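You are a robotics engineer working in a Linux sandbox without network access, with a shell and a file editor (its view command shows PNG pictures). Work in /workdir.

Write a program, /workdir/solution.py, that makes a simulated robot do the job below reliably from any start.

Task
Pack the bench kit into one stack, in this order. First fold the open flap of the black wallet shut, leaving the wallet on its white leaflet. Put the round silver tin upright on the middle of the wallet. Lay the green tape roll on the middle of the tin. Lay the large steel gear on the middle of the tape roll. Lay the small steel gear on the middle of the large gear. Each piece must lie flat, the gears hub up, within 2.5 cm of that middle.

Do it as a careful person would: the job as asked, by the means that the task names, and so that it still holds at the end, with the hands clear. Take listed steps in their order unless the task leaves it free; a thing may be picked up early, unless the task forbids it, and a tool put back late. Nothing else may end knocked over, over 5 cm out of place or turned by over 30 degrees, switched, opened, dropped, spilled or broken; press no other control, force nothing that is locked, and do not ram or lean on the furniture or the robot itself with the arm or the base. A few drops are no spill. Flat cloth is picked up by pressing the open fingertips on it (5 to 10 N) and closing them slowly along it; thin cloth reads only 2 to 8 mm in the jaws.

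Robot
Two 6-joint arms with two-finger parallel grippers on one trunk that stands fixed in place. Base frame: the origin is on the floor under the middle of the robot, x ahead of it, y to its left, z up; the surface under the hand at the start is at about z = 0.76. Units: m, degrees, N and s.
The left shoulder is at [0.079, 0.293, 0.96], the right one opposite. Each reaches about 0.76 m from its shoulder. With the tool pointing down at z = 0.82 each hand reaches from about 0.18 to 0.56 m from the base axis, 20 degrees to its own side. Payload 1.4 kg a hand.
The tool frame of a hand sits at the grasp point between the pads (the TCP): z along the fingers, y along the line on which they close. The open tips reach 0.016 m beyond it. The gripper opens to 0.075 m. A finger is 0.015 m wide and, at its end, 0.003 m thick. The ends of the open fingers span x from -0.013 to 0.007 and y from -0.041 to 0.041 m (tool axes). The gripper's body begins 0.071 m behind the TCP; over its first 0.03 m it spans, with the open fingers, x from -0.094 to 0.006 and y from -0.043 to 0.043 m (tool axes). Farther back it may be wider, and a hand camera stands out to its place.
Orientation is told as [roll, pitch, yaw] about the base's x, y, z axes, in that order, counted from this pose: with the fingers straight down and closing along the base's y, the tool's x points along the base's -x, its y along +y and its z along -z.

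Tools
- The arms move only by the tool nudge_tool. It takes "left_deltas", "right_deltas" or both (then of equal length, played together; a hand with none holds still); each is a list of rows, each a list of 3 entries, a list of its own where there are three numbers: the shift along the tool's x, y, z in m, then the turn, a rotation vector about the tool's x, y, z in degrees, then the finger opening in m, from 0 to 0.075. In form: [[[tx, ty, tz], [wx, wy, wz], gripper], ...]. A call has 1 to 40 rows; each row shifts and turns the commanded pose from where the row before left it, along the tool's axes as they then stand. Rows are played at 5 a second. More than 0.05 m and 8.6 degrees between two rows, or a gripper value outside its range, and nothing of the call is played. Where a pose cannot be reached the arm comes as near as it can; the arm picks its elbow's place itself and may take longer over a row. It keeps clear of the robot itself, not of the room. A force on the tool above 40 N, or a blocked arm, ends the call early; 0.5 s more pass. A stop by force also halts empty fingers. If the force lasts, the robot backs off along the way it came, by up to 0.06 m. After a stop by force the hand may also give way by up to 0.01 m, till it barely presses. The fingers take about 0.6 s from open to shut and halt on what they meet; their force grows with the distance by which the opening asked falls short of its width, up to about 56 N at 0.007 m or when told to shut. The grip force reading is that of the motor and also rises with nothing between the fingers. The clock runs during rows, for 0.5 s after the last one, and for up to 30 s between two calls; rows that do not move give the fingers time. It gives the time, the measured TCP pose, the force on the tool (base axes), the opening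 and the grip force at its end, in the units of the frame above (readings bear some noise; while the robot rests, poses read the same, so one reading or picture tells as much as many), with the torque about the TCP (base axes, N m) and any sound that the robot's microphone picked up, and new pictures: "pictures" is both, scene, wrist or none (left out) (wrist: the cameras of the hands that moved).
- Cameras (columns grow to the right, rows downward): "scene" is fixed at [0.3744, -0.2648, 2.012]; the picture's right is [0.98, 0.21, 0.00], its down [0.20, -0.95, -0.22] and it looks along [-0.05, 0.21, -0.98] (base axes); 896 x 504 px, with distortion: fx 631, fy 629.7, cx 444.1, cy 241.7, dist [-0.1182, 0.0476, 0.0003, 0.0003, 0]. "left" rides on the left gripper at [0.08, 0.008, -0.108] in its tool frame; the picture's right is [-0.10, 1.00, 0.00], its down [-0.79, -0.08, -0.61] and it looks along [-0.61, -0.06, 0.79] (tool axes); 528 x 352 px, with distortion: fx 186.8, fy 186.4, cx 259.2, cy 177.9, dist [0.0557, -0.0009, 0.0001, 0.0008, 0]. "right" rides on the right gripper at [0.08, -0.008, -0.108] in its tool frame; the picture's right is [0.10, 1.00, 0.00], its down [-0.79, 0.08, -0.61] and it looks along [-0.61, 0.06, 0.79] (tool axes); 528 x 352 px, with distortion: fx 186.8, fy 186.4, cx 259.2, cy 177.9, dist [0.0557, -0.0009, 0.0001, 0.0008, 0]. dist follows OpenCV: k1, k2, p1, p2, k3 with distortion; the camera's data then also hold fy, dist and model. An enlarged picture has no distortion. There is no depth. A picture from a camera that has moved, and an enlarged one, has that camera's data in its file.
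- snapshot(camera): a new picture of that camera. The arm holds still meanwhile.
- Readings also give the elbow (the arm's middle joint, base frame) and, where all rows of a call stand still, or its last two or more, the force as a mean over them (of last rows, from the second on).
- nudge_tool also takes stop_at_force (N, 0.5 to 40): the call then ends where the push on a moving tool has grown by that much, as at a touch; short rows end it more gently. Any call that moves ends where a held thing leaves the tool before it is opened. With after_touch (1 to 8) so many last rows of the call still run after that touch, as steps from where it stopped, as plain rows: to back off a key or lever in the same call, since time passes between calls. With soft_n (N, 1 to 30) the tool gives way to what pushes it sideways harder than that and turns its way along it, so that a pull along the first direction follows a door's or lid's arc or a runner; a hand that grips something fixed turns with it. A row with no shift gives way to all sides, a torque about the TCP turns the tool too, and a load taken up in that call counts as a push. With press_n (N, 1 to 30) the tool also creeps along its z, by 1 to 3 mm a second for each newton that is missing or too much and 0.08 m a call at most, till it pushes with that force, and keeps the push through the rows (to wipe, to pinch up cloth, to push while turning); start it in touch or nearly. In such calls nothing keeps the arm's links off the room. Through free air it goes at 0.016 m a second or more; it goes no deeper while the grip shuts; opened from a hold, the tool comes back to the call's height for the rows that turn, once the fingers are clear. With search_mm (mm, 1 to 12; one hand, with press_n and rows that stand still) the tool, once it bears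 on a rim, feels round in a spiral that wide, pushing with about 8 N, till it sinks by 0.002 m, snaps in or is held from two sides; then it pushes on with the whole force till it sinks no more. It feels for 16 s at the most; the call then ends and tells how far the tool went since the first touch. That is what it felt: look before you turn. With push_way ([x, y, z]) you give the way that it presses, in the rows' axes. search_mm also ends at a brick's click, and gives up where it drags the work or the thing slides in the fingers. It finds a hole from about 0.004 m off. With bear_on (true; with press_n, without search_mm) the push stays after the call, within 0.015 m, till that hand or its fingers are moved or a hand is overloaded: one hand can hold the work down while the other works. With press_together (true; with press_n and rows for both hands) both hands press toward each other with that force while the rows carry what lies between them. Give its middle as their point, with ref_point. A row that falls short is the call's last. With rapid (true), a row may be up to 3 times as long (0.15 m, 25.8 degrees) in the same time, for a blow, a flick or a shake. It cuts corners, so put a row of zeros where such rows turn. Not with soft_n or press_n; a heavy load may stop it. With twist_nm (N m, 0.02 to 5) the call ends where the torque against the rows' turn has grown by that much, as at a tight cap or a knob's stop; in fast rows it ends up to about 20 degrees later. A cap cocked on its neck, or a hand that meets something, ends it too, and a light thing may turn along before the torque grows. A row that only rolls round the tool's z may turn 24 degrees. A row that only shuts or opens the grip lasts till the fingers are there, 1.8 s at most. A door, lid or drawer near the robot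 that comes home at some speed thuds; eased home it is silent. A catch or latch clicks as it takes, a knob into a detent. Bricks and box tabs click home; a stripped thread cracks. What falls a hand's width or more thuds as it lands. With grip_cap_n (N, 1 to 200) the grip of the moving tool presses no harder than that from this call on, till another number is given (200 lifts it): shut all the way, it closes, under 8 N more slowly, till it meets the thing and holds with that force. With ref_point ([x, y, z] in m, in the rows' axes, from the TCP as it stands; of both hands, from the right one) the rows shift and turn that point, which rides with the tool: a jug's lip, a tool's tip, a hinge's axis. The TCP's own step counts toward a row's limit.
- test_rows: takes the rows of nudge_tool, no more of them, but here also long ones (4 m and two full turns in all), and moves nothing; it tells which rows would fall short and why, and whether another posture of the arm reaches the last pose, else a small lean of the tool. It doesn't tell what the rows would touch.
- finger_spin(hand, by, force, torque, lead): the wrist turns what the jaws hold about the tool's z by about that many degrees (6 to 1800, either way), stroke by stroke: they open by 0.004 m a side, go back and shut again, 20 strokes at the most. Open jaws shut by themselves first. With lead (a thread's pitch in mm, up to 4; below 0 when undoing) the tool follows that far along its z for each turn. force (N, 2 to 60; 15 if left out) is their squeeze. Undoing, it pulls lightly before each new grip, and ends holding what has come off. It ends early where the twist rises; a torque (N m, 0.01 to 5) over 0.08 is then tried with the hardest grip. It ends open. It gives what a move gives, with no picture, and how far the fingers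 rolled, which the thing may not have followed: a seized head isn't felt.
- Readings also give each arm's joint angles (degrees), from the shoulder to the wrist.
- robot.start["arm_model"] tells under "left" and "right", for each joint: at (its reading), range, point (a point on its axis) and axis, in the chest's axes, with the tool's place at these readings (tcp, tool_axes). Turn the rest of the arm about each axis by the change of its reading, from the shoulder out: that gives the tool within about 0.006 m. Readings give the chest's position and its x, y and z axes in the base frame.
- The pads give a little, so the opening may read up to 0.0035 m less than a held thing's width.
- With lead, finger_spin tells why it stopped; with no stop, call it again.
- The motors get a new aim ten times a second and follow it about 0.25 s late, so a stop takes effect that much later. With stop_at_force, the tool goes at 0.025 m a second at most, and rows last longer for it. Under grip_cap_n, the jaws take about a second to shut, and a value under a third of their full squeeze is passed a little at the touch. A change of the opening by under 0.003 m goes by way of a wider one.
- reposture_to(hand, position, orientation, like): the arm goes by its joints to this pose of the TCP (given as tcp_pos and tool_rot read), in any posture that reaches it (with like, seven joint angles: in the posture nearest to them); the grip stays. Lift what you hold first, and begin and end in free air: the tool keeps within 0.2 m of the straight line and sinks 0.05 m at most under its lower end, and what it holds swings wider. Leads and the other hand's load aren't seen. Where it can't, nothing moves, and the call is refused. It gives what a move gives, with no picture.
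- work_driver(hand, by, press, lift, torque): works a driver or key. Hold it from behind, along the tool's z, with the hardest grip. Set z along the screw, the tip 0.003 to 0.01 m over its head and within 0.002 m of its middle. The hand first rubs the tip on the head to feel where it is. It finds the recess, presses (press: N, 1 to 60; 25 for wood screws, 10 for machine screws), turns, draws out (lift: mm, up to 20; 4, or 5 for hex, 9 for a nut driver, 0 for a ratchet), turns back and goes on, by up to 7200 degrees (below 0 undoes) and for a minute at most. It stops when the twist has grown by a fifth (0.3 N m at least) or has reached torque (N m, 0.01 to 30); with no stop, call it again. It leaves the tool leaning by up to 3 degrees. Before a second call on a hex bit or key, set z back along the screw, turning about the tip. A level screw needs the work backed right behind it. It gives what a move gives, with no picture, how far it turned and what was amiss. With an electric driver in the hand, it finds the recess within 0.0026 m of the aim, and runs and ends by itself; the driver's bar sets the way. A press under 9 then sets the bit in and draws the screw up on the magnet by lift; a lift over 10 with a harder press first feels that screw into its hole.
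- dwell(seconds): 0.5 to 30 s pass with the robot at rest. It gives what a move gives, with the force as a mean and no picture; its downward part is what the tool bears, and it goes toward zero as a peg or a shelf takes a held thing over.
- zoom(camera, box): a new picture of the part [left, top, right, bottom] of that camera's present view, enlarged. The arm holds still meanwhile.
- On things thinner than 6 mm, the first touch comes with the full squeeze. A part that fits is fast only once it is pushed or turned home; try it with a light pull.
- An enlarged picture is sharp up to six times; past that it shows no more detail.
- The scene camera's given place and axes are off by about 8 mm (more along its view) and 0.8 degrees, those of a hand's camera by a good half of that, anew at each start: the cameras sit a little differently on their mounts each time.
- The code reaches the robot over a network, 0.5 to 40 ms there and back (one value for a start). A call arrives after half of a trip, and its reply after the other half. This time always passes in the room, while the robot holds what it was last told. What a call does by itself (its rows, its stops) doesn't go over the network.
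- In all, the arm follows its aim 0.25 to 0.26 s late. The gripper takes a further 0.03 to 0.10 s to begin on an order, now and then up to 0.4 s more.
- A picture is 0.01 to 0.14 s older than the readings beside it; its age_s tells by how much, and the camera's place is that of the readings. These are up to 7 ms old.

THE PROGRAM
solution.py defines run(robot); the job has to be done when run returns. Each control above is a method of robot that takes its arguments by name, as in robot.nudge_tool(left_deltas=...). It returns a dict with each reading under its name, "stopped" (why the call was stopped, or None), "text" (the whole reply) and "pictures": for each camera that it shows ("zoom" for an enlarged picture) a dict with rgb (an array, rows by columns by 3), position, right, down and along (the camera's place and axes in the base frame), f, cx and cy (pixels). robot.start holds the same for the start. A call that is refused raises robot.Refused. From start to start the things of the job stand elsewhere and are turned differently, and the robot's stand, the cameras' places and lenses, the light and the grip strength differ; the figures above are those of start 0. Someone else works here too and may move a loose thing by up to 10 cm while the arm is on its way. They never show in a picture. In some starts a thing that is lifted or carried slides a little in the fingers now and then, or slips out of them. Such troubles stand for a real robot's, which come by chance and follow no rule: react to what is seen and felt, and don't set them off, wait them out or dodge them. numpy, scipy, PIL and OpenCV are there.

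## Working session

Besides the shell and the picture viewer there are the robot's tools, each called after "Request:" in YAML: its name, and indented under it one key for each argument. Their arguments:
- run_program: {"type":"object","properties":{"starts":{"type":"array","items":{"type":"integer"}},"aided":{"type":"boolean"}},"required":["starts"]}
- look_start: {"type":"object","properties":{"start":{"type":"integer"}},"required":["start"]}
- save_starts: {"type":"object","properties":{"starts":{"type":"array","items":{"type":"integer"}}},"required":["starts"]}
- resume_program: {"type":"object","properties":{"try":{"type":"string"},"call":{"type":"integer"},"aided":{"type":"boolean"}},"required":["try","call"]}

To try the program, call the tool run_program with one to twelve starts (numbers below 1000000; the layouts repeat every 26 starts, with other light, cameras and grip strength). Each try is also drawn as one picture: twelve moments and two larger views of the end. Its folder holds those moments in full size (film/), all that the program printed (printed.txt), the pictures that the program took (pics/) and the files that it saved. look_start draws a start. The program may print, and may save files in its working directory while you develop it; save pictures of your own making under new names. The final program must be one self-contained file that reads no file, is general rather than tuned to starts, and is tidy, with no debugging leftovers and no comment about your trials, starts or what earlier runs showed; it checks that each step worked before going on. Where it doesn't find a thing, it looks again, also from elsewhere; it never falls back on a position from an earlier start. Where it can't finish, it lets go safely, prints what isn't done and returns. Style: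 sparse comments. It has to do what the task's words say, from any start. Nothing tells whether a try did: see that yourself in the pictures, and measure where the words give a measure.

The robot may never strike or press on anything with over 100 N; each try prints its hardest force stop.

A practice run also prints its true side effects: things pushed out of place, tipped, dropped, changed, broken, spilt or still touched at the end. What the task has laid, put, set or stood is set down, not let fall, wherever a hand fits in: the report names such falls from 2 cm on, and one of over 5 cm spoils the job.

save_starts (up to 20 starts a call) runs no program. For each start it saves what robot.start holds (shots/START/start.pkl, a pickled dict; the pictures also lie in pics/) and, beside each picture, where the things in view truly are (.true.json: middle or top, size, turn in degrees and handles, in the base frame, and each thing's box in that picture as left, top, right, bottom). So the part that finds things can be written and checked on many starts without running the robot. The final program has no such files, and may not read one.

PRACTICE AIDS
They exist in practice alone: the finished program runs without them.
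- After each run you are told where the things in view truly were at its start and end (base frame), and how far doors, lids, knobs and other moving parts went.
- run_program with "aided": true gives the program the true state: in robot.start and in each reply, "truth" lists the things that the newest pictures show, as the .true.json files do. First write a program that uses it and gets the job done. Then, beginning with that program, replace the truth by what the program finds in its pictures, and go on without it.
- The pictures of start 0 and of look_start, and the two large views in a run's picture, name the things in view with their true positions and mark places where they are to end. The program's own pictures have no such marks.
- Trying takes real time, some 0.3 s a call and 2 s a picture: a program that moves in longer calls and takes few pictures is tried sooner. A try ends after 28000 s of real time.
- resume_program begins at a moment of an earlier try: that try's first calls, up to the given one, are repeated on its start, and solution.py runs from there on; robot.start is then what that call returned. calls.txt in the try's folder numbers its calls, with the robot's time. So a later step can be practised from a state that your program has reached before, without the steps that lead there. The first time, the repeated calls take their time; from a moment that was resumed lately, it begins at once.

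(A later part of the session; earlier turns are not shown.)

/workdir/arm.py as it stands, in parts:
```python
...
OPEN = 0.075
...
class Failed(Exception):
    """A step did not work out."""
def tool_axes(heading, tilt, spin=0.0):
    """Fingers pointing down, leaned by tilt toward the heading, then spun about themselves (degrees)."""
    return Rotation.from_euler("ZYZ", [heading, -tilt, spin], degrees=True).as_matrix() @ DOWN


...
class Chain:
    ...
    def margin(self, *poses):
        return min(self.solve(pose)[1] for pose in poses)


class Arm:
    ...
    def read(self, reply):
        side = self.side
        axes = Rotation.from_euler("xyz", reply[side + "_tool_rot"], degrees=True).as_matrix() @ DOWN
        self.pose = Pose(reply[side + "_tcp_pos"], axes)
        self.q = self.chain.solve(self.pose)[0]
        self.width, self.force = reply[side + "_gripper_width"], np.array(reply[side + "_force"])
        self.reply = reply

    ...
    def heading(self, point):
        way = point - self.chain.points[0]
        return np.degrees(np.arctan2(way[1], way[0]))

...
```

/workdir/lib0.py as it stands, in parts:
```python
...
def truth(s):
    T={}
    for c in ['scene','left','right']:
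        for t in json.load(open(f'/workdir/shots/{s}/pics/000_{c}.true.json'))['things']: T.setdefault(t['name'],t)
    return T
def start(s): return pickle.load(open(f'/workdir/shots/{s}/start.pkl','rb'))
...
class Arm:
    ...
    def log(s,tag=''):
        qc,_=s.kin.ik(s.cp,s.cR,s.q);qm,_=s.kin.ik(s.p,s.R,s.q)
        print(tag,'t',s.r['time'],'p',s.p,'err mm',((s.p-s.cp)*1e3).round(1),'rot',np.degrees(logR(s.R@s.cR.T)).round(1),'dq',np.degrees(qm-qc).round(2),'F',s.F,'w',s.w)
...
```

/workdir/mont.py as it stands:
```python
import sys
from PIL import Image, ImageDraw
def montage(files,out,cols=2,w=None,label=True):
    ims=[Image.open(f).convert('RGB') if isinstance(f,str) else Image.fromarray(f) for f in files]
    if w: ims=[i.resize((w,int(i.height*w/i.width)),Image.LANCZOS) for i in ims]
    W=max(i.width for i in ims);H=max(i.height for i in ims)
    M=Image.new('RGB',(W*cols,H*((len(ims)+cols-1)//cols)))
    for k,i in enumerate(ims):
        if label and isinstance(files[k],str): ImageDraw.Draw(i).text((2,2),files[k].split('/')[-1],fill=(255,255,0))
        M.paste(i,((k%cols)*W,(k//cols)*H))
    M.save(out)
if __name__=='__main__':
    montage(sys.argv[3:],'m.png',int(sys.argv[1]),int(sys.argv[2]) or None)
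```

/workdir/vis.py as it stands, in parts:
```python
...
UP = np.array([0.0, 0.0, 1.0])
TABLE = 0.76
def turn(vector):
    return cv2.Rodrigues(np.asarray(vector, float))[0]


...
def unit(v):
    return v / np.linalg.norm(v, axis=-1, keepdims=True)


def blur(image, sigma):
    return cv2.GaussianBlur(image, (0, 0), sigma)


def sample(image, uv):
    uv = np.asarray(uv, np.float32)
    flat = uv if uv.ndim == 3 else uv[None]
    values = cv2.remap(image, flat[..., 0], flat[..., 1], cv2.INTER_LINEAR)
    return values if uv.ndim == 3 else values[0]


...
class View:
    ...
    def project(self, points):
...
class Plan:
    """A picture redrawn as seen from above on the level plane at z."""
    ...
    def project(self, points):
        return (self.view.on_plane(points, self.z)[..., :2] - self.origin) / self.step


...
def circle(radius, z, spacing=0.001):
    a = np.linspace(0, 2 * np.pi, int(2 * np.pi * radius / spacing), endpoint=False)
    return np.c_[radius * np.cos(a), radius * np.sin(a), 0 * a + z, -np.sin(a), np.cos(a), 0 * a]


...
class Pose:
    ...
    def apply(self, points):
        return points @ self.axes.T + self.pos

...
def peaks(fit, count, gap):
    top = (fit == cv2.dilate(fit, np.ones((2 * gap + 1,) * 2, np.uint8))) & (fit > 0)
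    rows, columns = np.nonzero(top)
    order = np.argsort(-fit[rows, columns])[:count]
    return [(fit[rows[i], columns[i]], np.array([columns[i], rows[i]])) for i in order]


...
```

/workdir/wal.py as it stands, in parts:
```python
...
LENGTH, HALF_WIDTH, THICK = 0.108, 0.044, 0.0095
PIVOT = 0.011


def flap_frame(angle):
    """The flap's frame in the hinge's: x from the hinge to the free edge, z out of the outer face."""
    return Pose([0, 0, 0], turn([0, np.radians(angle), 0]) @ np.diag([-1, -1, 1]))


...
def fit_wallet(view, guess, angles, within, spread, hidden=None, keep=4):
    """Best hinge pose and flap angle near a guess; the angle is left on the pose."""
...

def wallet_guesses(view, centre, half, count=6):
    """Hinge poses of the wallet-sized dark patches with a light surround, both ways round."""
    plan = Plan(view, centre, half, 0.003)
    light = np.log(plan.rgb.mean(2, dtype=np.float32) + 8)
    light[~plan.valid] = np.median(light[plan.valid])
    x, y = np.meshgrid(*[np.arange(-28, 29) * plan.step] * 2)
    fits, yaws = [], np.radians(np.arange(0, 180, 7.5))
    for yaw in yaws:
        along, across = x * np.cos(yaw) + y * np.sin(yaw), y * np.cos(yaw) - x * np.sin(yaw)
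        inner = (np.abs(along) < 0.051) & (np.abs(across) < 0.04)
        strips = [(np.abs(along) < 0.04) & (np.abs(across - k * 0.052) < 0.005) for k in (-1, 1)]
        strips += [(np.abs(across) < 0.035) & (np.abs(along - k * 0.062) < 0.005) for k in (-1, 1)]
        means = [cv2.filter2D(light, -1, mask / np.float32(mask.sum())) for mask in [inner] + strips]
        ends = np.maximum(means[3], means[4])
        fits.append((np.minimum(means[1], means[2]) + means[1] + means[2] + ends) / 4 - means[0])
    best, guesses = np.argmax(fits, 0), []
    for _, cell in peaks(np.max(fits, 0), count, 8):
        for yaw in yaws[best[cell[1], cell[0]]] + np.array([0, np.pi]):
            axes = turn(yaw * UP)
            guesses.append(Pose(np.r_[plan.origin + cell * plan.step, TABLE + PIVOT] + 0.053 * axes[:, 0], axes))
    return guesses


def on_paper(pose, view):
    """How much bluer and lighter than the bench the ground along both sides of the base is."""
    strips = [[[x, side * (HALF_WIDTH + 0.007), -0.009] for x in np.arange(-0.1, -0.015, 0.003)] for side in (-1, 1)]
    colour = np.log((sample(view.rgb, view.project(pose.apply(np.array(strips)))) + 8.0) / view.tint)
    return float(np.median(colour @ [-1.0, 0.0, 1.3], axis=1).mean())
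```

View /workdir/m.png

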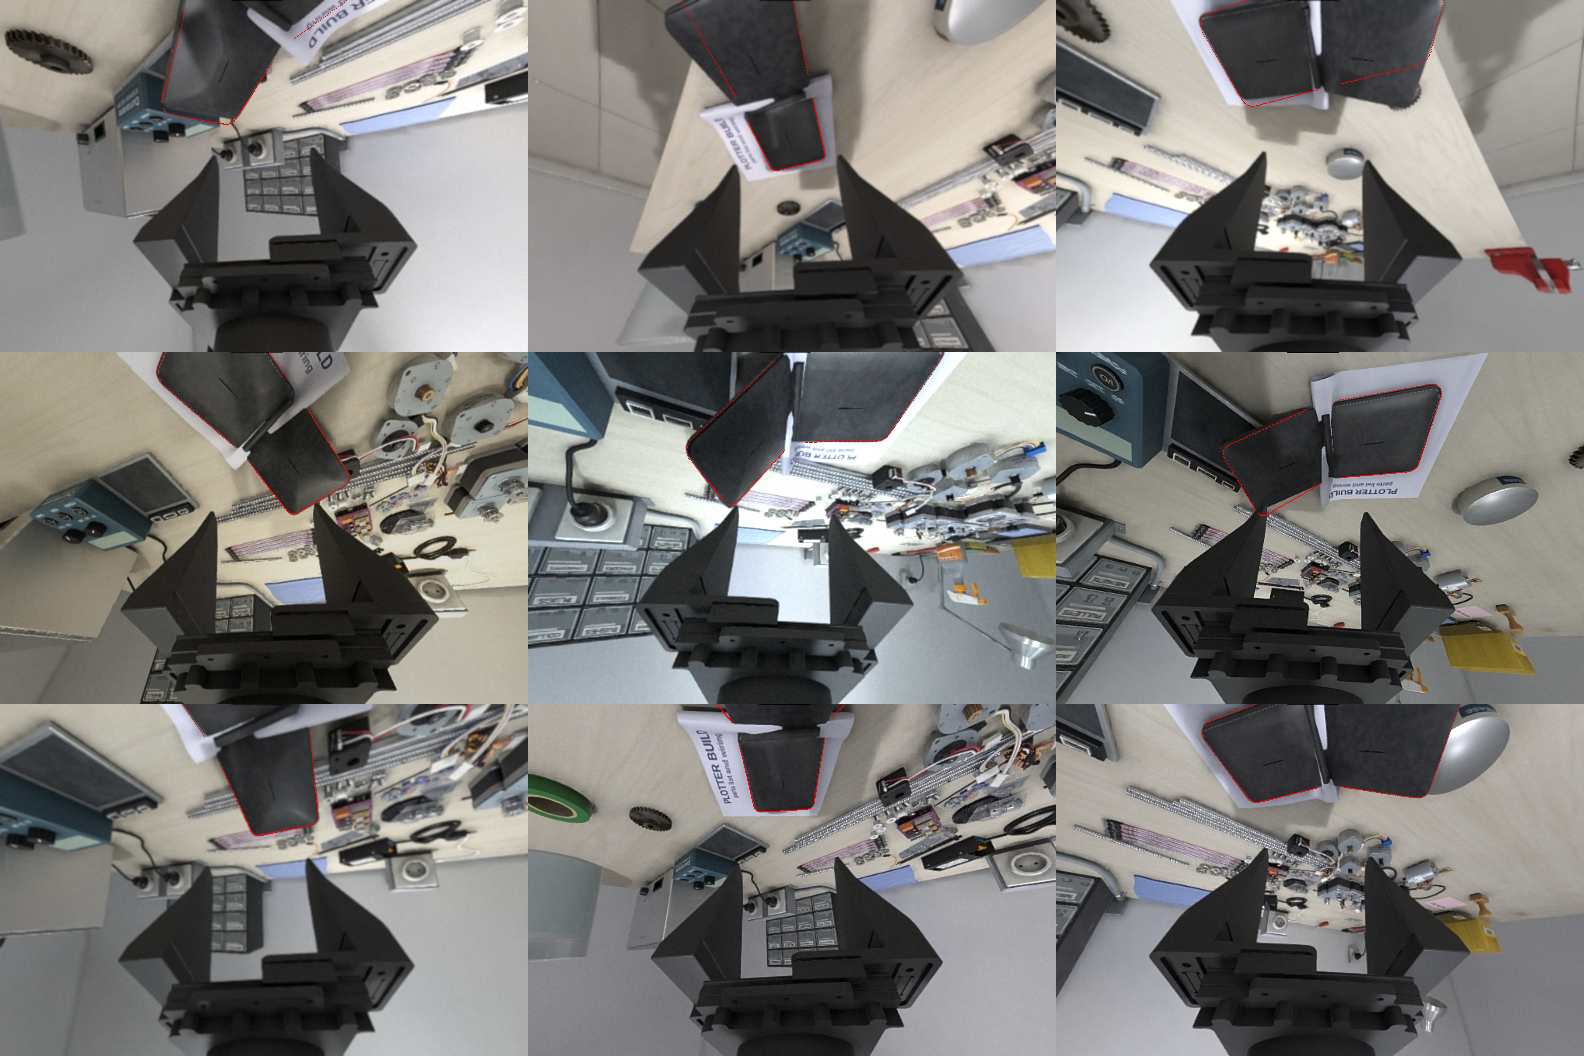

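```bash
cd /workdir && cat > fold.py <<'E'
from arm import *
from wal import *
from itertools import product
from scipy.spatial import cKDTree


def finger_points(side, width, step=0.004):
    points = []
    for z in np.arange(0.016, -0.067, -step):
        thick = np.interp(z, [-0.054, -0.014, 0.016], [0.026, 0.006, 0.0025])
        back = np.interp(z, [-0.052, -0.039, -0.012, 0.016], [-0.095, -0.06, -0.03, -0.004])
        for x in np.linspace(0.0065, back, 2 + int((0.0065 - back) / (2 * step))):
            points += [[x, side * (width / 2 + t), z] for t in (0, thick)]
    return np.array(points)


def box_points(low, high, step=0.025):
    grid = [np.linspace(a, b, 2 + int((b - a) / step)) for a, b in zip(low, high)]
    return np.stack(np.meshgrid(*grid), -1).reshape(-1, 3)


BODY = np.vstack([box_points([-0.095, -0.043, -0.086], [0.006, 0.043, -0.066]),
                  box_points([-0.074, -0.029, -0.21], [-0.016, 0.029, -0.1], 0.03),
                  box_points([-0.01, 0, -0.125], [0.06, 0, -0.125])[::4],
                  box_points([0.071, -0.022, -0.138], [0.101, 0.022, -0.108], 0.05)])


def hand_points(width):
    return np.vstack([finger_points(-1, width, 0.008), finger_points(1, width, 0.008), BODY])


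class Ground:
    """Where the scene picture shows anything but bare bench."""

    def __init__(self, view):
        self.plan = Plan(view, np.array([0.45, 0.0, TABLE + 0.015]), 0.75, 0.003)
        colour = np.log(self.plan.rgb.astype(np.float32) + 8)
        slope = np.hypot(*(cv2.Sobel(colour.mean(2), -1, a, 1 - a, scale=0.125) for a in (0, 1)))
        colour = blur(colour, 1.0)
        near = cv2.circle(np.zeros(slope.shape, np.uint8), (250, 250), 80, 1, -1) & (slope < 0.02) & self.plan.valid
        colour -= np.median(colour[near > 0], 0)
        light = colour.mean(2)
        self.busy = ((slope > 0.07) | (light < -0.7) | (np.ptp(colour, axis=2) > 0.25)).astype(np.uint8)

    def clear(self, centre, radius):
        cell = (centre[:2] - self.plan.origin) / self.plan.step
        cv2.circle(self.busy, (int(cell[0]), int(cell[1])), int(radius / self.plan.step), 0, -1)
        self.near = np.exp(-(cv2.distanceTransform(1 - self.busy, cv2.DIST_L2, 3) * self.plan.step / 0.015) ** 2)

    def risk(self, points):
        """About how many millimetres the points may reach into things that lie around."""
        near = sample(self.near, (points[:, :2] - self.plan.origin) / self.plan.step)
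        height = 1000 * (points[:, 2] - TABLE)
        return float(max((near * np.interp(height, [0, 45, 75, 200], [50, 5, 1, 0])).max(), 0))


def flap_gap(points):
    """Distance of points, given in the flap's frame, from the flap."""
    half = np.array([LENGTH / 2, HALF_WIDTH, THICK / 2])
    return np.linalg.norm(np.maximum(np.abs(points - half * [1, 0, 1]) - half, 0), axis=-1).min()


class Stroke:
    """One way to bring the lower of two open fingers behind the flap; poses are in the hinge's frame."""
    fingers = {side: finger_points(side, OPEN) for side in (-1, 1)}

    def __init__(self, arm, axes, across):
        self.arm, self.axes, self.across = arm, axes, across
        lower = -1 if axes[2, 1] > 0 else 1
        self.tip = np.array([0.001, lower * OPEN / 2, 0.016])
        self.finger = self.fingers[lower]
        self.rest = np.vstack([self.fingers[-lower][::5], BODY])

    def at(self, angle, radius=0.086):
        """The hand's pose when the finger just touches the flap at that angle."""
        flap = flap_frame(angle)
        local = (self.finger - self.tip) @ self.axes.T @ flap.axes + [radius, self.across, 0]
        depth = -local[(local[:, 0] < LENGTH) & (np.abs(local[:, 1]) < HALF_WIDTH), 2].min()
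        pose = Pose(flap.apply(np.array([radius, self.across, THICK + depth])) - self.axes @ self.tip, self.axes)
        pose.score = depth
        return pose

    def entry(self, angle):
        """The poses just outside the flap's outline and under the flap."""
        flap, under = flap_frame(angle), self.at(angle + 5)
        way = flap.axes @ unit(self.axes[:, 2] @ flap.axes * [1, 1, 0])
        for back in np.arange(0.02, 0.12, 0.005):
            outside = Pose(under.pos - back * way, self.axes)
            finger = outside.apply(self.finger)
            if min(flap_gap(flap.local(finger + rise * UP)) for rise in np.arange(0, 0.05, 0.01)) > 0.012:
                break
        return outside, under


def strokes(arms, hinge, angle, ground):
    """Ways to fold the flap, the safest first."""
    found, points = [], hand_points(OPEN)
    angles = np.linspace(angle, 10, 6)
    for arm, turned, tilt, spin in product(arms, range(-80, 81, 10), (46, 54, 62), (-120, -105, -90, -70, 70, 90, 105, 120)):
        axes = hinge.axes.T @ tool_axes(arm.heading(hinge.pos) + turned, tilt, spin)
        for across in (-0.022, 0, 0.022):
            stroke = Stroke(arm, axes, across)
            if stroke.at(angle).score > 0.026:
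                continue
            poses = [stroke.at(a) for a in angles]
            slant = max(pose.score for pose in poses[:4])
            room = arm.chain.margin(*(hinge @ pose for pose in poses[::2]))
            if slant > 0.026 or room < 3:
                continue
            gap = min(flap_gap(flap_frame(a).local(pose.apply(stroke.rest))) for a, pose in zip(angles, poses))
            entry = [hinge @ pose for pose in stroke.entry(angle)]
            room = min(room, arm.chain.margin(*entry, hinge @ poses[-1]))
            cloud = np.vstack([pose.apply(points) for pose in entry])
            low = min(cloud[:, 2].min(), (hinge @ poses[-1]).apply(points)[:, 2].min()) - TABLE
            if gap > 0.008 and room > 3 and low > 0.012:
                stroke.info = dict(side=arm.side, turned=turned, tilt=tilt, spin=spin, across=across, slant=round(slant * 1e3), gap=round(gap * 1e3), room=round(room), low=round(low * 1e3), risk=round(ground.risk(cloud), 1))
                stroke.cost = (600 * slant + ground.risk(cloud) + max(0, 12 - room) + 500 * max(0, 0.02 - gap)
                               + 400 * max(0, 0.03 - low))
                found.append(stroke)
    return sorted(found, key=lambda stroke: stroke.cost)


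def holds(arm, hinge, ground):
    """Poses, in the hinge's frame, in which shut fingers press the wallet's base down."""
    found, points = [], hand_points(0)
    for turned, tilt, spin in product(range(-75, 76, 15), (15, 28, 40, 52), (-90, -45, 0, 45, 90)):
        axes = hinge.axes.T @ tool_axes(arm.heading(hinge.pos) + turned, tilt, spin)
        for across in (-0.018, 0, 0.018):
            pose = Pose([-0.084, across, 0] - 0.016 * axes[:, 2], axes)
            placed = hinge @ pose
            room = arm.chain.margin(placed, Pose(placed.pos + 0.04 * UP, placed.axes))
            if room > 4 and (placed.apply(BODY)[:, 2] > TABLE + 0.03).all():
                pose.cloud = pose.apply(points)
                pose.score = ground.risk(hinge.apply(pose.cloud)) + max(0, 12 - room) + 0.05 * tilt + 100 * abs(across)
                pose.info = (turned, tilt, spin, across, round(room))
                found.append(pose)
    return sorted(found, key=lambda pose: pose.score)


def plan_fold(arms, hinge, angle, ground):
    """A stroke, a hold for the other hand (or None) and the angle down to which that can stay."""
    points, plans = hand_points(OPEN), []
    angles = np.r_[angle, np.arange(120, 59, -15)]
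    options = strokes(arms, hinge, angle, ground)
    for arm, other in (arms, arms[::-1]):
        mine = [stroke for stroke in options if stroke.arm is arm][:25]
        plans += [(stroke.cost + 60, stroke, None, angle) for stroke in mine[:1]]
        presses = holds(other, hinge, ground) if mine else []
        for hold in presses:
            hold.free = np.array([flap_gap(flap_frame(a).local(hold.cloud)) for a in angles]) > 0.015
        for stroke in mine:
            trees = [cKDTree(stroke.at(a).apply(points)) for a in angles]
            for hold in presses:
                least = stroke.cost + hold.score
                if least >= min(plan[0] for plan in plans):
                    break
                until = None
                for a, tree, free in zip(angles, trees, hold.free):
                    if not free or tree.query(hold.cloud, distance_upper_bound=0.03)[0].min() < 0.03:
                        break
                    until = a
                if until is not None and until <= 105:
                    plans.append((least + 0.4 * (until - 60), stroke, hold, until))
    if not plans:
        raise Failed("no hand can get behind the wallet's flap")
    return min(plans, key=lambda plan: plan[0])[1:]
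E
cat > t_plan.py <<'E'
from fold import *
from lib0 import start,truth
from mont import montage
import time,sys,pickle
np.set_printoptions(precision=3,suppress=True,linewidth=200)
class R: pass
def hinge_of(T):
    y=np.radians(T['wallet']['yaw']);return Pose(T['wallet flap']['pivot'],turn(y*UP)),T['wallet flap']['now']
def clear_wallet(g,hinge):
    for x in (-.08,-.04,0,.05): g.clear(hinge.apply(np.array([x,0,0])),.075 if x<0 else .055)
if __name__=='__main__':
  ims=[]
  for n in (3,4,6,9,12,17,24):
    r=R();r.start=start(n);D=pickle.load(open(f'runs/016_start{n}/data.pkl','rb'));T=D['T'];arms=[Arm(r,'left'),Arm(r,'right')];hinge,angle=hinge_of(T);t=time.time()
    v=View(D['scene']);hinge=fit_wallet(v,hinge,[angle],.04,[.02,.02,.001,.01,.01,.2])
    g=Ground(v);clear_wallet(g,hinge)
    im=g.plan.rgb.copy();im[...,0]=np.maximum(im[...,0],g.busy*255)
    try:
        s,h,u=plan_fold(arms,hinge,angle,g)
        print(n,T['wallet']['yaw'],'%.0f'%s.cost,s.info,h and (h.info,round(h.score)),u,'%.1fs'%(time.time()-t))
        for P,col in [(s.entry(angle)[1].apply(hand_points(OPEN)),(0,255,0))]+([(h.cloud,(0,0,255))] if h else []):
            c=((hinge.apply(P)[:,:2]-g.plan.origin)/g.plan.step).astype(int);im[c[:,1],c[:,0]]=col
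    except Failed as e: print(n,e)
    c=((hinge.pos[:2]-g.plan.origin)/g.plan.step).astype(int)
    ims.append(np.ascontiguousarray(im[max(0,c[1]-110):c[1]+110,c[0]-110:c[0]+70].transpose(1,0,2)[::-1,::-1]))
  montage(ims,'m.png',4,440)
E
python3 t_plan.py
```

```text
3 -78.0 11 {'side': 'right', 'turned': 40, 'tilt': 62, 'spin': -70, 'across': 0, 'slant': 3, 'gap': 42, 'room': 35, 'low': 31, 'risk': 8.8} ((15, 28, 90, 0, 22), 2) 60.0 1.3s
4 144.0 7 {'side': 'left', 'turned': 10, 'tilt': 62, 'spin': -90, 'across': 0, 'slant': 0, 'gap': 48, 'room': 28, 'low': 34, 'risk': 7.2} ((60, 28, -90, 0, 38), 2) 60.0 2.9s
6 69.0 24 {'side': 'left', 'turned': -60, 'tilt': 62, 'spin': 70, 'across': -0.022, 'slant': 7, 'gap': 45, 'room': 26, 'low': 26, 'risk': 17.6} None 150.0 0.7s
9 -71.0 3 {'side': 'right', 'turned': 50, 'tilt': 62, 'spin': -70, 'across': 0.022, 'slant': 3, 'gap': 50, 'room': 15, 'low': 36, 'risk': 1.0} ((0, 40, -90, 0, 28), 2) 60.0 1.2s
12 -43.0 16 {'side': 'right', 'turned': 60, 'tilt': 62, 'spin': -70, 'across': 0.022, 'slant': 4, 'gap': 50, 'room': 10, 'low': 31, 'risk': 12.7} ((30, 28, 45, 0, 47), 2) 60.0 1.1s
17 no hand can get behind the wallet's flap
24 141.0 9 {'side': 'left', 'turned': 20, 'tilt': 62, 'spin': 70, 'across': 0, 'slant': 2, 'gap': 48, 'room': 36, 'low': 32, 'risk': 7.6} ((30, 40, -90, 0, 17), 7) 60.0 2.7s
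```

View /workdir/m.png

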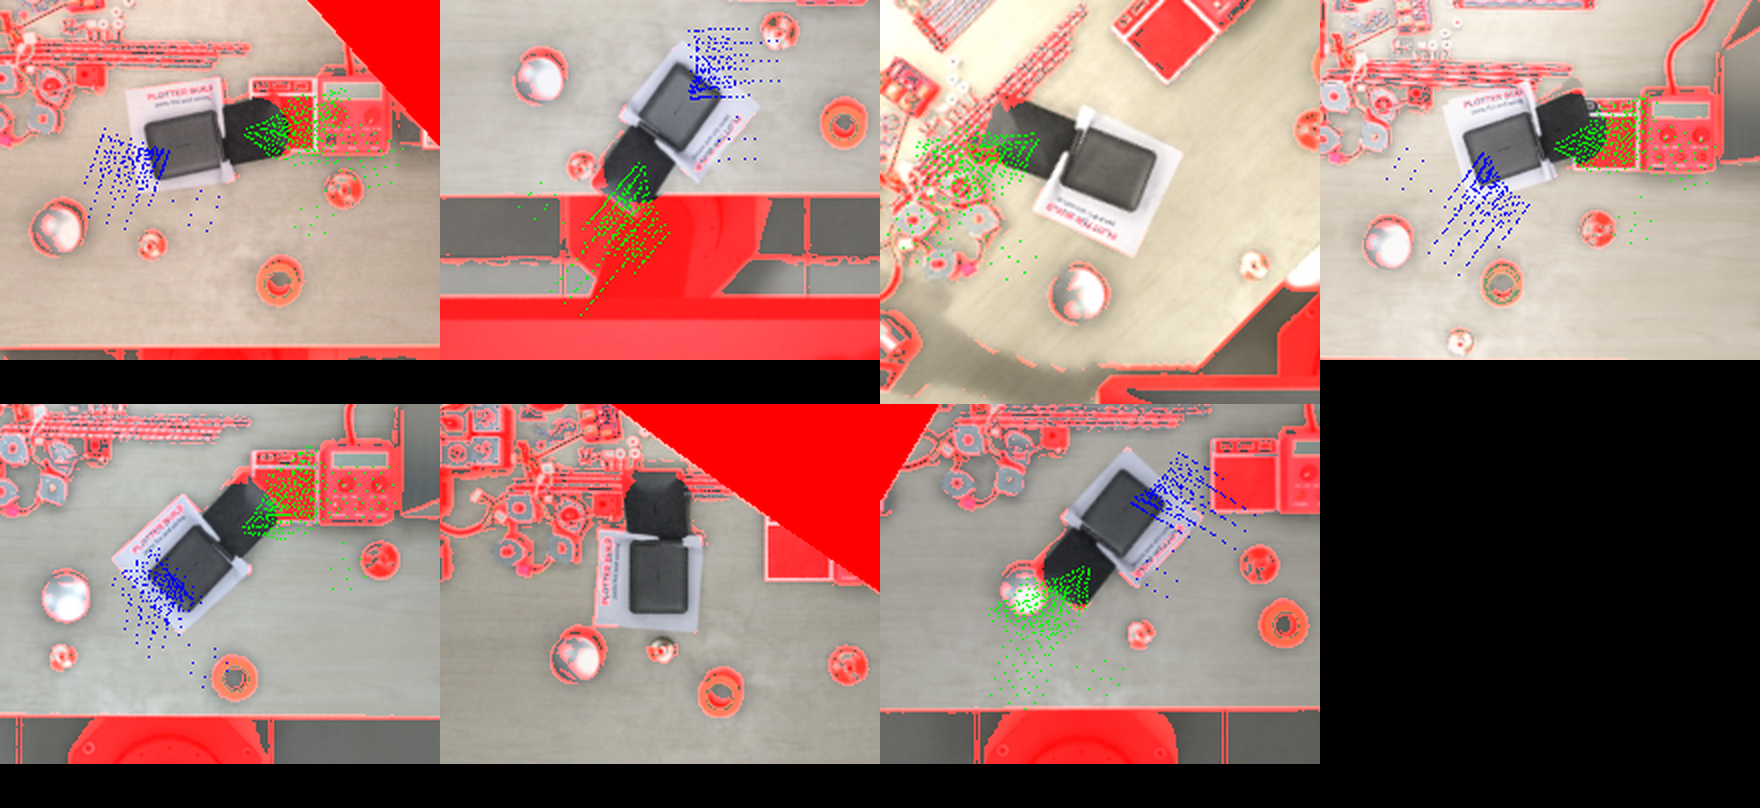

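```bash
cd /workdir && cat > t_q.py <<'E'
from t_plan import *
for n in (17,19,20,21,5,1):
    r=R();r.start=start(n);T=truth(n);arms=[Arm(r,'left'),Arm(r,'right')];hinge,angle=hinge_of(T);C=[];points=hand_points(OPEN)
    for arm,turned,tilt,spin,across,rad in product(arms,range(-70,71,10),(54,62,70),(-120,-90,-70,-50,50,70,90,120),(-.03,-.022,.022,.03),(.086,.07)):
        axes=hinge.axes.T@tool_axes(arm.heading(hinge.pos)+turned,tilt,spin);s=Stroke(arm,axes,across)
        p=s.at(angle,rad)
        if p.score>.035: continue
        room=arm.chain.margin(hinge@p)
        if room<3: continue
        P=[s.at(a,rad) for a in (120,90,60,30)];room=min(room,arm.chain.margin(*(hinge@k for k in P)))
        if room<3: continue
        low=(hinge@s.at(angle+5,rad)).apply(points)[:,2].min()-TABLE
        sl=[round(k.score*1e3) for k in [p]+P]
        C.append((max(sl)+max(0,30-low*1e3),arm.side,turned,tilt,spin,across,rad,sl,round(room),round(low*1e3)))
    print(n);[print('  ',c[1:]) for c in sorted(C)[:4]]
    [print('  >',c[1:]) for c in sorted(c for c in C if abs(c[5])<.025)[:2]]
E
python3 t_q.py
```

```text
17
   ('left', -30, 70, 50, -0.03, 0.086, [11, 16, 16, 12, 7], 5, 22)
   ('left', -30, 70, 70, -0.03, 0.07, [13, 17, 16, 14, 7], 6, 17)
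   ('left', -30, 70, 50, -0.03, 0.07, [11, 16, 16, 12, 7], 15, 15)
   ('left', -20, 70, 50, -0.03, 0.086, [15, 20, 21, 16, 8], 18, 20)
  > ('left', -30, 70, 50, -0.022, 0.07, [18, 24, 23, 16, 7], 11, 10)
  > ('left', -20, 70, 70, -0.022, 0.086, [27, 34, 33, 22, 9], 6, 13)
19
   ('left', -40, 70, 50, -0.03, 0.086, [7, 7, 8, 6, 6], 3, 23)
   ('left', -30, 70, 70, -0.03, 0.086, [9, 12, 12, 10, 6], 12, 26)
   ('left', -30, 70, 90, -0.03, 0.086, [10, 13, 12, 10, 5], 5, 26)
   ('left', -30, 70, 50, -0.03, 0.086, [8, 11, 11, 8, 6], 21, 22)
  > ('left', -30, 70, 70, -0.022, 0.086, [15, 18, 17, 11, 6], 8, 20)
  > ('left', -30, 70, 50, -0.022, 0.086, [13, 15, 14, 10, 6], 18, 17)
20
   ('right', 20, 70, -70, 0.03, 0.086, [8, 11, 10, 7, 6], 5, 27)
   ('right', 20, 70, -50, 0.03, 0.086, [7, 9, 9, 7, 6], 12, 24)
   ('right', 10, 70, -70, 0.03, 0.086, [9, 12, 12, 10, 6], 18, 26)
   ('right', 10, 70, -50, 0.03, 0.086, [9, 11, 12, 9, 6], 23, 23)
  > ('right', 20, 70, -50, 0.022, 0.086, [13, 13, 12, 8, 6], 7, 19)
  > ('right', 20, 70, -70, 0.022, 0.07, [12, 14, 12, 8, 6], 9, 17)
21
   ('left', -20, 70, 70, -0.03, 0.086, [6, 8, 7, 6, 6], 6, 30)
   ('left', -10, 70, 70, -0.03, 0.086, [9, 11, 11, 8, 6], 18, 28)
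   ('left', -10, 70, 90, -0.03, 0.086, [10, 12, 11, 9, 5], 15, 28)
   ('left', -20, 70, 70, -0.03, 0.07, [6, 8, 7, 6, 6], 13, 23)
  > ('left', -10, 70, 70, -0.022, 0.086, [12, 15, 13, 10, 6], 13, 24)
  > ('left', -10, 70, 90, -0.022, 0.086, [14, 16, 14, 11, 5], 10, 25)
5
   ('right', 40, 70, -70, 0.03, 0.086, [5, 7, 7, 6, 6], 8, 30)
   ('right', 40, 70, -70, 0.022, 0.086, [8, 9, 8, 6, 6], 6, 27)
   ('right', 30, 70, -70, 0.03, 0.086, [8, 10, 10, 7, 6], 28, 27)
   ('right', 30, 70, -90, 0.03, 0.086, [10, 11, 10, 8, 5], 21, 27)
  > ('right', 40, 70, -70, 0.022, 0.086, [8, 9, 8, 6, 6], 6, 27)
  > ('right', 40, 70, -70, 0.022, 0.07, [8, 9, 8, 6, 6], 15, 20)
1
   ('right', 40, 62, -90, 0.022, 0.086, [3, 3, 3, 3, 3], 9, 31)
   ('right', 40, 62, -90, 0.03, 0.086, [2, 3, 3, 3, 3], 15, 32)
   ('right', 40, 70, -90, 0.022, 0.086, [2, 3, 3, 3, 3], 20, 34)
   ('right', 40, 70, -90, 0.03, 0.086, [2, 3, 3, 3, 3], 26, 34)
  > ('right', 40, 62, -90, 0.022, 0.086, [3, 3, 3, 3, 3], 9, 31)
  > ('right', 40, 70, -90, 0.022, 0.086, [2, 3, 3, 3, 3], 20, 34)
```

```bash
cd /workdir && python3 - <<'E'
s=open('fold.py').read()
a=s.index('    def risk(self, points):');b=s.index('def flap_gap')
s=s[:a]+'''    def risk(self, points):
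        """Grows with the cluttered area that the points are over, the more the lower they are."""
        points = points[np.argsort(points[:, 2])]
        points = points[np.unique(np.floor(points[:, :2] / 0.015) @ [1, 1000], return_index=True)[1]]
        near = sample(self.near, (points[:, :2] - self.plan.origin) / self.plan.step)
        chance = np.interp(points[:, 2] - TABLE, [0.01, 0.025, 0.04, 0.06, 0.075, 0.2], [4, 1.5, 0.6, 0.45, 0.05, 0])
        return float(near @ chance)


'''+s[b:]
a=s.index('    def __init__(self, arm, axes, across):');b=s.index('def holds')
s=s[:a]+'''    def __init__(self, arm, axes, across, radius):
        self.arm, self.axes, self.across, self.radius = arm, axes, across, radius
        lower = -1 if axes[2, 1] > 0 else 1
        self.tip = np.array([0.001, lower * OPEN / 2, 0.016])
        self.finger = self.fingers[lower]
        self.rest = np.vstack([self.fingers[-lower][::5], BODY])

    def at(self, angle, inward=0.0):
        """The hand's pose when the finger just touches the flap at that angle; its score is the tip's gap."""
        flap, spot = flap_frame(angle), np.array([self.radius - inward, self.across, 0])
        local = (self.finger - self.tip) @ self.axes.T @ flap.axes + spot
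        gap = -local[(local[:, 0] < LENGTH) & (np.abs(local[:, 1]) < HALF_WIDTH), 2].min()
        return Pose(flap.apply(spot + (THICK + gap) * UP) - self.axes @ self.tip, self.axes, gap)

    def entry(self, angle):
        """The poses just outside the flap's outline and under the flap."""
        flap, under = flap_frame(angle), self.at(angle + 4)
        way = flap.axes @ unit(self.axes[:, 2] @ flap.axes * [1, 1, 0])
        for back in np.arange(0.02, 0.12, 0.005):
            outside = Pose(under.pos - back * way, self.axes)
            finger = outside.apply(self.finger)
            if min(flap_gap(flap.local(finger + rise * UP)) for rise in np.arange(0, 0.05, 0.01)) > 0.008:
                break
        return outside, under


def strokes(arms, hinge, angle, ground):
    """Ways to fold the flap, the safest first."""
    found, points = [], hand_points(OPEN)
    angles = np.linspace(angle, 10, 6)
    spins = (-112, -90, -70, -50, 50, 70, 90, 112)
    spots = ((-0.03, 0.092), (-0.022, 0.086), (0, 0.086), (0.022, 0.086), (0.03, 0.092))
    for arm, turned, tilt, spin in product(arms, range(-80, 81, 10), (46, 54, 62, 69), spins):
        axes = hinge.axes.T @ tool_axes(arm.heading(hinge.pos) + turned, tilt, spin)
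        for across, radius in spots:
            stroke = Stroke(arm, axes, across, radius)
            first = stroke.at(angle)
            if first.score > 0.022 or arm.chain.margin(hinge @ first) < 2:
                continue
            poses = [stroke.at(a) for a in angles]
            hold = min(HALF_WIDTH - abs(across), LENGTH - radius)
            slant = max(pose.score for pose in poses[:4]) / hold
            gap = min(flap_gap(flap_frame(a).local(pose.apply(stroke.rest))) for a, pose in zip(angles, poses))
            if slant > 1.7 or gap < 0.008:
                continue
            entry = [hinge @ pose for pose in stroke.entry(angle)]
            room = arm.chain.margin(*entry, *(hinge @ pose for pose in poses))
            cloud = np.vstack([pose.apply(points) for pose in entry])
            low = min(cloud[:, 2].min(), (hinge @ poses[-1]).apply(points)[:, 2].min()) - TABLE
            if room > 2 and low > 0.01:
                stroke.info = dict(side=arm.side, turned=turned, tilt=tilt, spin=spin, across=across, slant=round(slant, 2), gap=round(gap * 1e3), room=round(room), low=round(low * 1e3), risk=round(ground.risk(cloud), 1))
                stroke.cost = (20 * slant ** 2 + ground.risk(cloud) + max(0, 12 - room) + 500 * max(0, 0.02 - gap)
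                               + 500 * max(0, 0.03 - low) + 1000 * (0.022 - hold))
                found.append(stroke)
    return sorted(found, key=lambda stroke: stroke.cost)


'''+s[b:]
open('fold.py','w').write(s)
E
python3 t_plan.py
```

```text
3 -78.0 13 {'side': 'right', 'turned': 20, 'tilt': 69, 'spin': 90, 'across': 0.022, 'slant': np.float64(0.44), 'gap': 41, 'room': 14, 'low': 31, 'risk': 8.6} ((-15, 40, 45, 0, 18), 2) 60.0 2.6s
4 144.0 12 {'side': 'left', 'turned': -10, 'tilt': 46, 'spin': -70, 'across': 0, 'slant': np.float64(0.31), 'gap': 50, 'room': 37, 'low': 30, 'risk': 9.7} ((60, 40, -90, 0, 41), 2) 60.0 6.3s
6 69.0 25 {'side': 'left', 'turned': -60, 'tilt': 62, 'spin': 70, 'across': -0.022, 'slant': np.float64(0.33), 'gap': 45, 'room': 26, 'low': 28, 'risk': 21.9} None 150.0 1.2s
9 -71.0 2 {'side': 'right', 'turned': 50, 'tilt': 62, 'spin': -50, 'across': 0, 'slant': np.float64(0.14), 'gap': 42, 'room': 14, 'low': 35, 'risk': 1.7} ((-15, 40, -90, 0, 13), 2) 60.0 2.0s
12 -43.0 15 {'side': 'right', 'turned': 60, 'tilt': 54, 'spin': -50, 'across': 0.022, 'slant': np.float64(0.34), 'gap': 49, 'room': 23, 'low': 28, 'risk': 11.9} ((0, 40, 45, 0, 57), 3) 60.0 2.2s
17 no hand can get behind the wallet's flap
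24 141.0 3 {'side': 'left', 'turned': -10, 'tilt': 62, 'spin': -90, 'across': -0.022, 'slant': np.float64(0.02), 'gap': 48, 'room': 26, 'low': 35, 'risk': 3.4} ((30, 40, -45, 0, 12), 4) 75.0 5.8s
```

View /workdir/m.png

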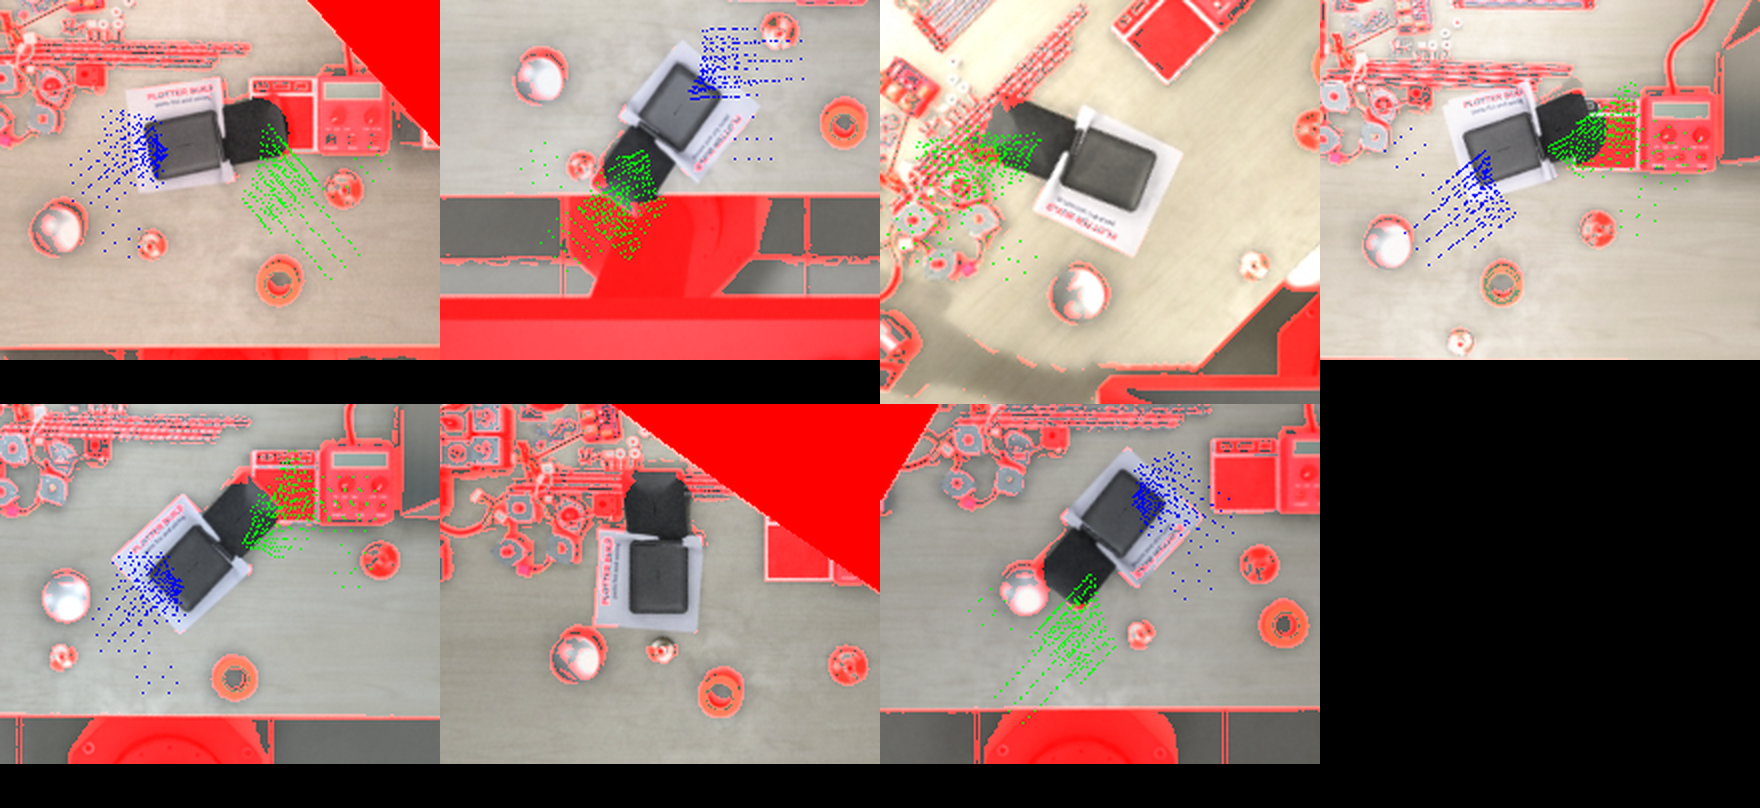

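```bash
cd /workdir && python3 - <<'E'
s=open('wal.py').read()
a=s.index('def wallet_guesses');b=s.index('def on_paper')
new='''def wallet_guesses(view, count=6):
    """Hinge poses of the wallet-sized dark patches with a paper-white surround, both ways round."""
    plan = Plan(view, np.array([0.5, 0.0, TABLE + PIVOT]), 0.66, 0.003)
    colour = np.log((plan.rgb + 8.0) / view.tint).astype(np.float32)
    paper = np.clip(colour @ PAPER, -0.1, 0.3) * plan.valid
    dark = np.clip(-colour.mean(2), 0, 0.7) * plan.valid
    x, y = np.meshgrid(*[np.arange(-28, 29) * plan.step] * 2)
    fits, yaws = [], np.radians(np.arange(0, 180, 7.5))
    for yaw in yaws:
        along, across = x * np.cos(yaw) + y * np.sin(yaw), y * np.cos(yaw) - x * np.sin(yaw)
        inner = (np.abs(along) < 0.053) & (np.abs(across) < 0.042)
        rim = (np.abs(along) < 0.063) & (np.abs(across) < 0.053) & ~inner
        inner, rim = (mask / np.float32(mask.sum()) for mask in (inner, rim))
        fits.append(cv2.filter2D(dark, -1, inner - rim) + 2 * cv2.filter2D(paper, -1, rim))
    best, guesses = np.argmax(fits, 0), []
    for _, cell in peaks(np.max(fits, 0), count, 8):
        for yaw in yaws[best[cell[1], cell[0]]] + np.array([0, np.pi]):
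            axes = turn(yaw * UP)
            guesses.append(Pose(np.r_[plan.origin + cell * plan.step, TABLE + PIVOT] + 0.053 * axes[:, 0], axes))
    return guesses


'''
s=s[:a]+new+s[b:]
s=s.replace("PIVOT = 0.011\n","PIVOT = 0.011\nPAPER = np.float32([-1.0, 0.0, 1.3])\n").replace("colour @ [-1.0, 0.0, 1.3]","colour @ PAPER")
open('wal.py','w').write(s)
E
cat > t_wal2.py <<'E'
from wal import *
from lib0 import start,truth
import time,sys,pickle
np.set_printoptions(precision=0,suppress=True,linewidth=200)
for n in range(40):
    v=View(start(n)['pictures']['scene']);T=truth(n);t=time.time()
    G=wallet_guesses(v,2)
    F=[fit_wallet(v,g,range(110,176,10),.012,[.02,.02,.001,.01,.01,.2],keep=2) for g in G]
    i=int(np.argmax([f.score+2*on_paper(f,v) for f in F]));f=F[i]
    yaw=np.degrees(np.arctan2(f.axes[1,0],f.axes[0,0]));e=(yaw-T['wallet']['yaw']+180)%360-180;d=np.linalg.norm(f.pos-T['wallet flap']['pivot'])
    print(n,i,'%.2f+%.2f'%(f.score,on_paper(f,v)),'' if abs(e)<5 and d<.035 else 'BAD %.0f %.0f'%(e,d*1e3),end=' | ')
E
python3 t_wal2.py
```

```text
0 2 0.47+0.64 BAD 1 554 | 1 1 0.92+0.30  | 2 3 0.46+0.44 BAD -34 529 | 3 3 0.41+0.27 BAD -14 260 | 4 2 0.41+0.17 BAD -91 88 | 5 1 0.97+0.27  | 6 2 0.86+0.31  | 7 2 0.89+0.28  | 8 1 0.94+0.29  | 9 1 0.88+0.27  | 10 1 0.89+0.28  | 11 0 1.00+0.29  | 12 0 0.50+0.57 BAD -144 517 | 13 2 0.60+0.04 BAD -89 80 | 14 3 0.35+1.15 BAD 139 518 | 15 2 0.57+0.57 BAD 14 703 | 16 2 0.60+0.41 BAD 142 640 | 17 1 0.91+0.27  | 18 2 0.39+0.58 BAD 174 517 | 19 2 0.87+0.28  | 20 3 0.97+0.28  | 21 0 0.53+0.15 BAD 91 102 | 22 1 0.89+0.26  | 23 0 1.00+0.26  | 24 3 0.49+0.57 BAD 33 578 | 25 3 1.00+0.27  | 26 2 1.00+0.27  | 27 1 0.91+0.31  | 28 1 0.83+0.28  | 29 1 0.84+0.31  | 30 0 0.83+0.27  | 31 1 1.00+0.29  | 32 0 0.81+0.26  | 33 3 0.52+0.46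 BAD -153 521 | 34 2 0.38+0.18 BAD 89 89 | 35 3 0.90+0.32  | 36 3 0.40+0.16 BAD 91 101 | 37 2 0.85+0.15  | 38 1 0.16+0.22 BAD 18 494 | 39 0 0.99+0.27  | 
```

```bash
cd /workdir && python3 - <<'E'
s=open('wal.py').read()
s=s.replace("PAPER = np.float32([-1.0, 0.0, 1.3])\n","")
s=s.replace('''def wallet_guesses''','''def paperiness(rgb, view):
    """From 0 to 1: how much a colour is bluer than the wooden bench without being much darker."""
    colour = np.log((rgb + 8.0) / view.tint).astype(np.float32)
    return np.clip(np.minimum((colour[..., 2] - colour[..., 0]) / 0.14, (colour[..., 0] + 0.45) / 0.2), 0, 1)


def wallet_guesses''')
s=s.replace('''    colour = np.log((plan.rgb + 8.0) / view.tint).astype(np.float32)
    paper = np.clip(colour @ PAPER, -0.1, 0.3) * plan.valid
    dark = np.clip(-colour.mean(2), 0, 0.7) * plan.valid
''','''    paper = paperiness(plan.rgb, view)
    light = np.log(plan.rgb.mean(2, dtype=np.float32) + 8)
''')
s=s.replace('''        fits.append(cv2.filter2D(dark, -1, inner - rim) + 2 * cv2.filter2D(paper, -1, rim))''','''        fits.append(np.clip(cv2.filter2D(light, -1, rim - inner), 0, 0.8) * (0.2 + cv2.filter2D(paper, -1, rim)))''')
a=s.index('def on_paper')
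s=s[:a]+'''def on_paper(pose, view):
    """The share of the ground along both sides of the base that looks like the leaflet."""
    strips = [[x, side * (HALF_WIDTH + 0.007), -0.009] for x in np.arange(-0.1, -0.015, 0.003) for side in (-1, 1)]
    return float(paperiness(sample(view.rgb, view.project(pose.apply(np.array(strips)))), view).mean())
'''
open('wal.py','w').write(s)
E
sed -i 's/f.score+2\*on_paper/f.score+.5*on_paper/;s/G=wallet_guesses(v,2)/G=wallet_guesses(v,3)/' t_wal2.py; python3 t_wal2.py
```

```text
0 2 0.81+0.90  | 1 3 0.92+1.00  | 2 1 0.80+0.61  | 3 0 0.40+0.68 BAD 90 91 | 4 2 0.41+0.75 BAD -91 88 | 5 1 0.97+0.93  | 6 0 0.86+0.98  | 7 0 0.89+1.00  | 8 1 0.94+0.97  | 9 1 0.88+0.70  | 10 1 0.89+0.91  | 11 0 1.00+0.85  | 12 1 0.28+0.34 BAD -94 96 | 13 0 0.44+0.62 BAD -91 104 | 14 0 0.81+0.64  | 15 0 1.00+0.76  | 16 1 0.84+0.86  | 17 1 0.91+0.93  | 18 3 0.88+0.80  | 19 0 0.87+0.91  | 20 1 0.97+0.95  | 21 2 0.53+0.67 BAD 91 102 | 22 1 0.89+0.89  | 23 0 1.00+1.00  | 24 0 0.92+0.80  | 25 1 1.00+1.00  | 26 0 1.00+0.87  | 27 1 0.91+1.00  | 28 1 0.83+0.91  | 29 1 0.84+0.95  | 30 0 0.83+0.89  | 31 1 1.00+1.00  | 32 0 0.81+0.80  | 33 0 0.84+0.60  | 34 0 0.38+0.76 BAD 89 89 | 35 1 0.90+1.00  | 36 1 0.40+0.70 BAD 91 101 | 37 2 0.85+0.59  | 38 1 0.86+0.81  | 39 0 0.99+1.00  | 
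```

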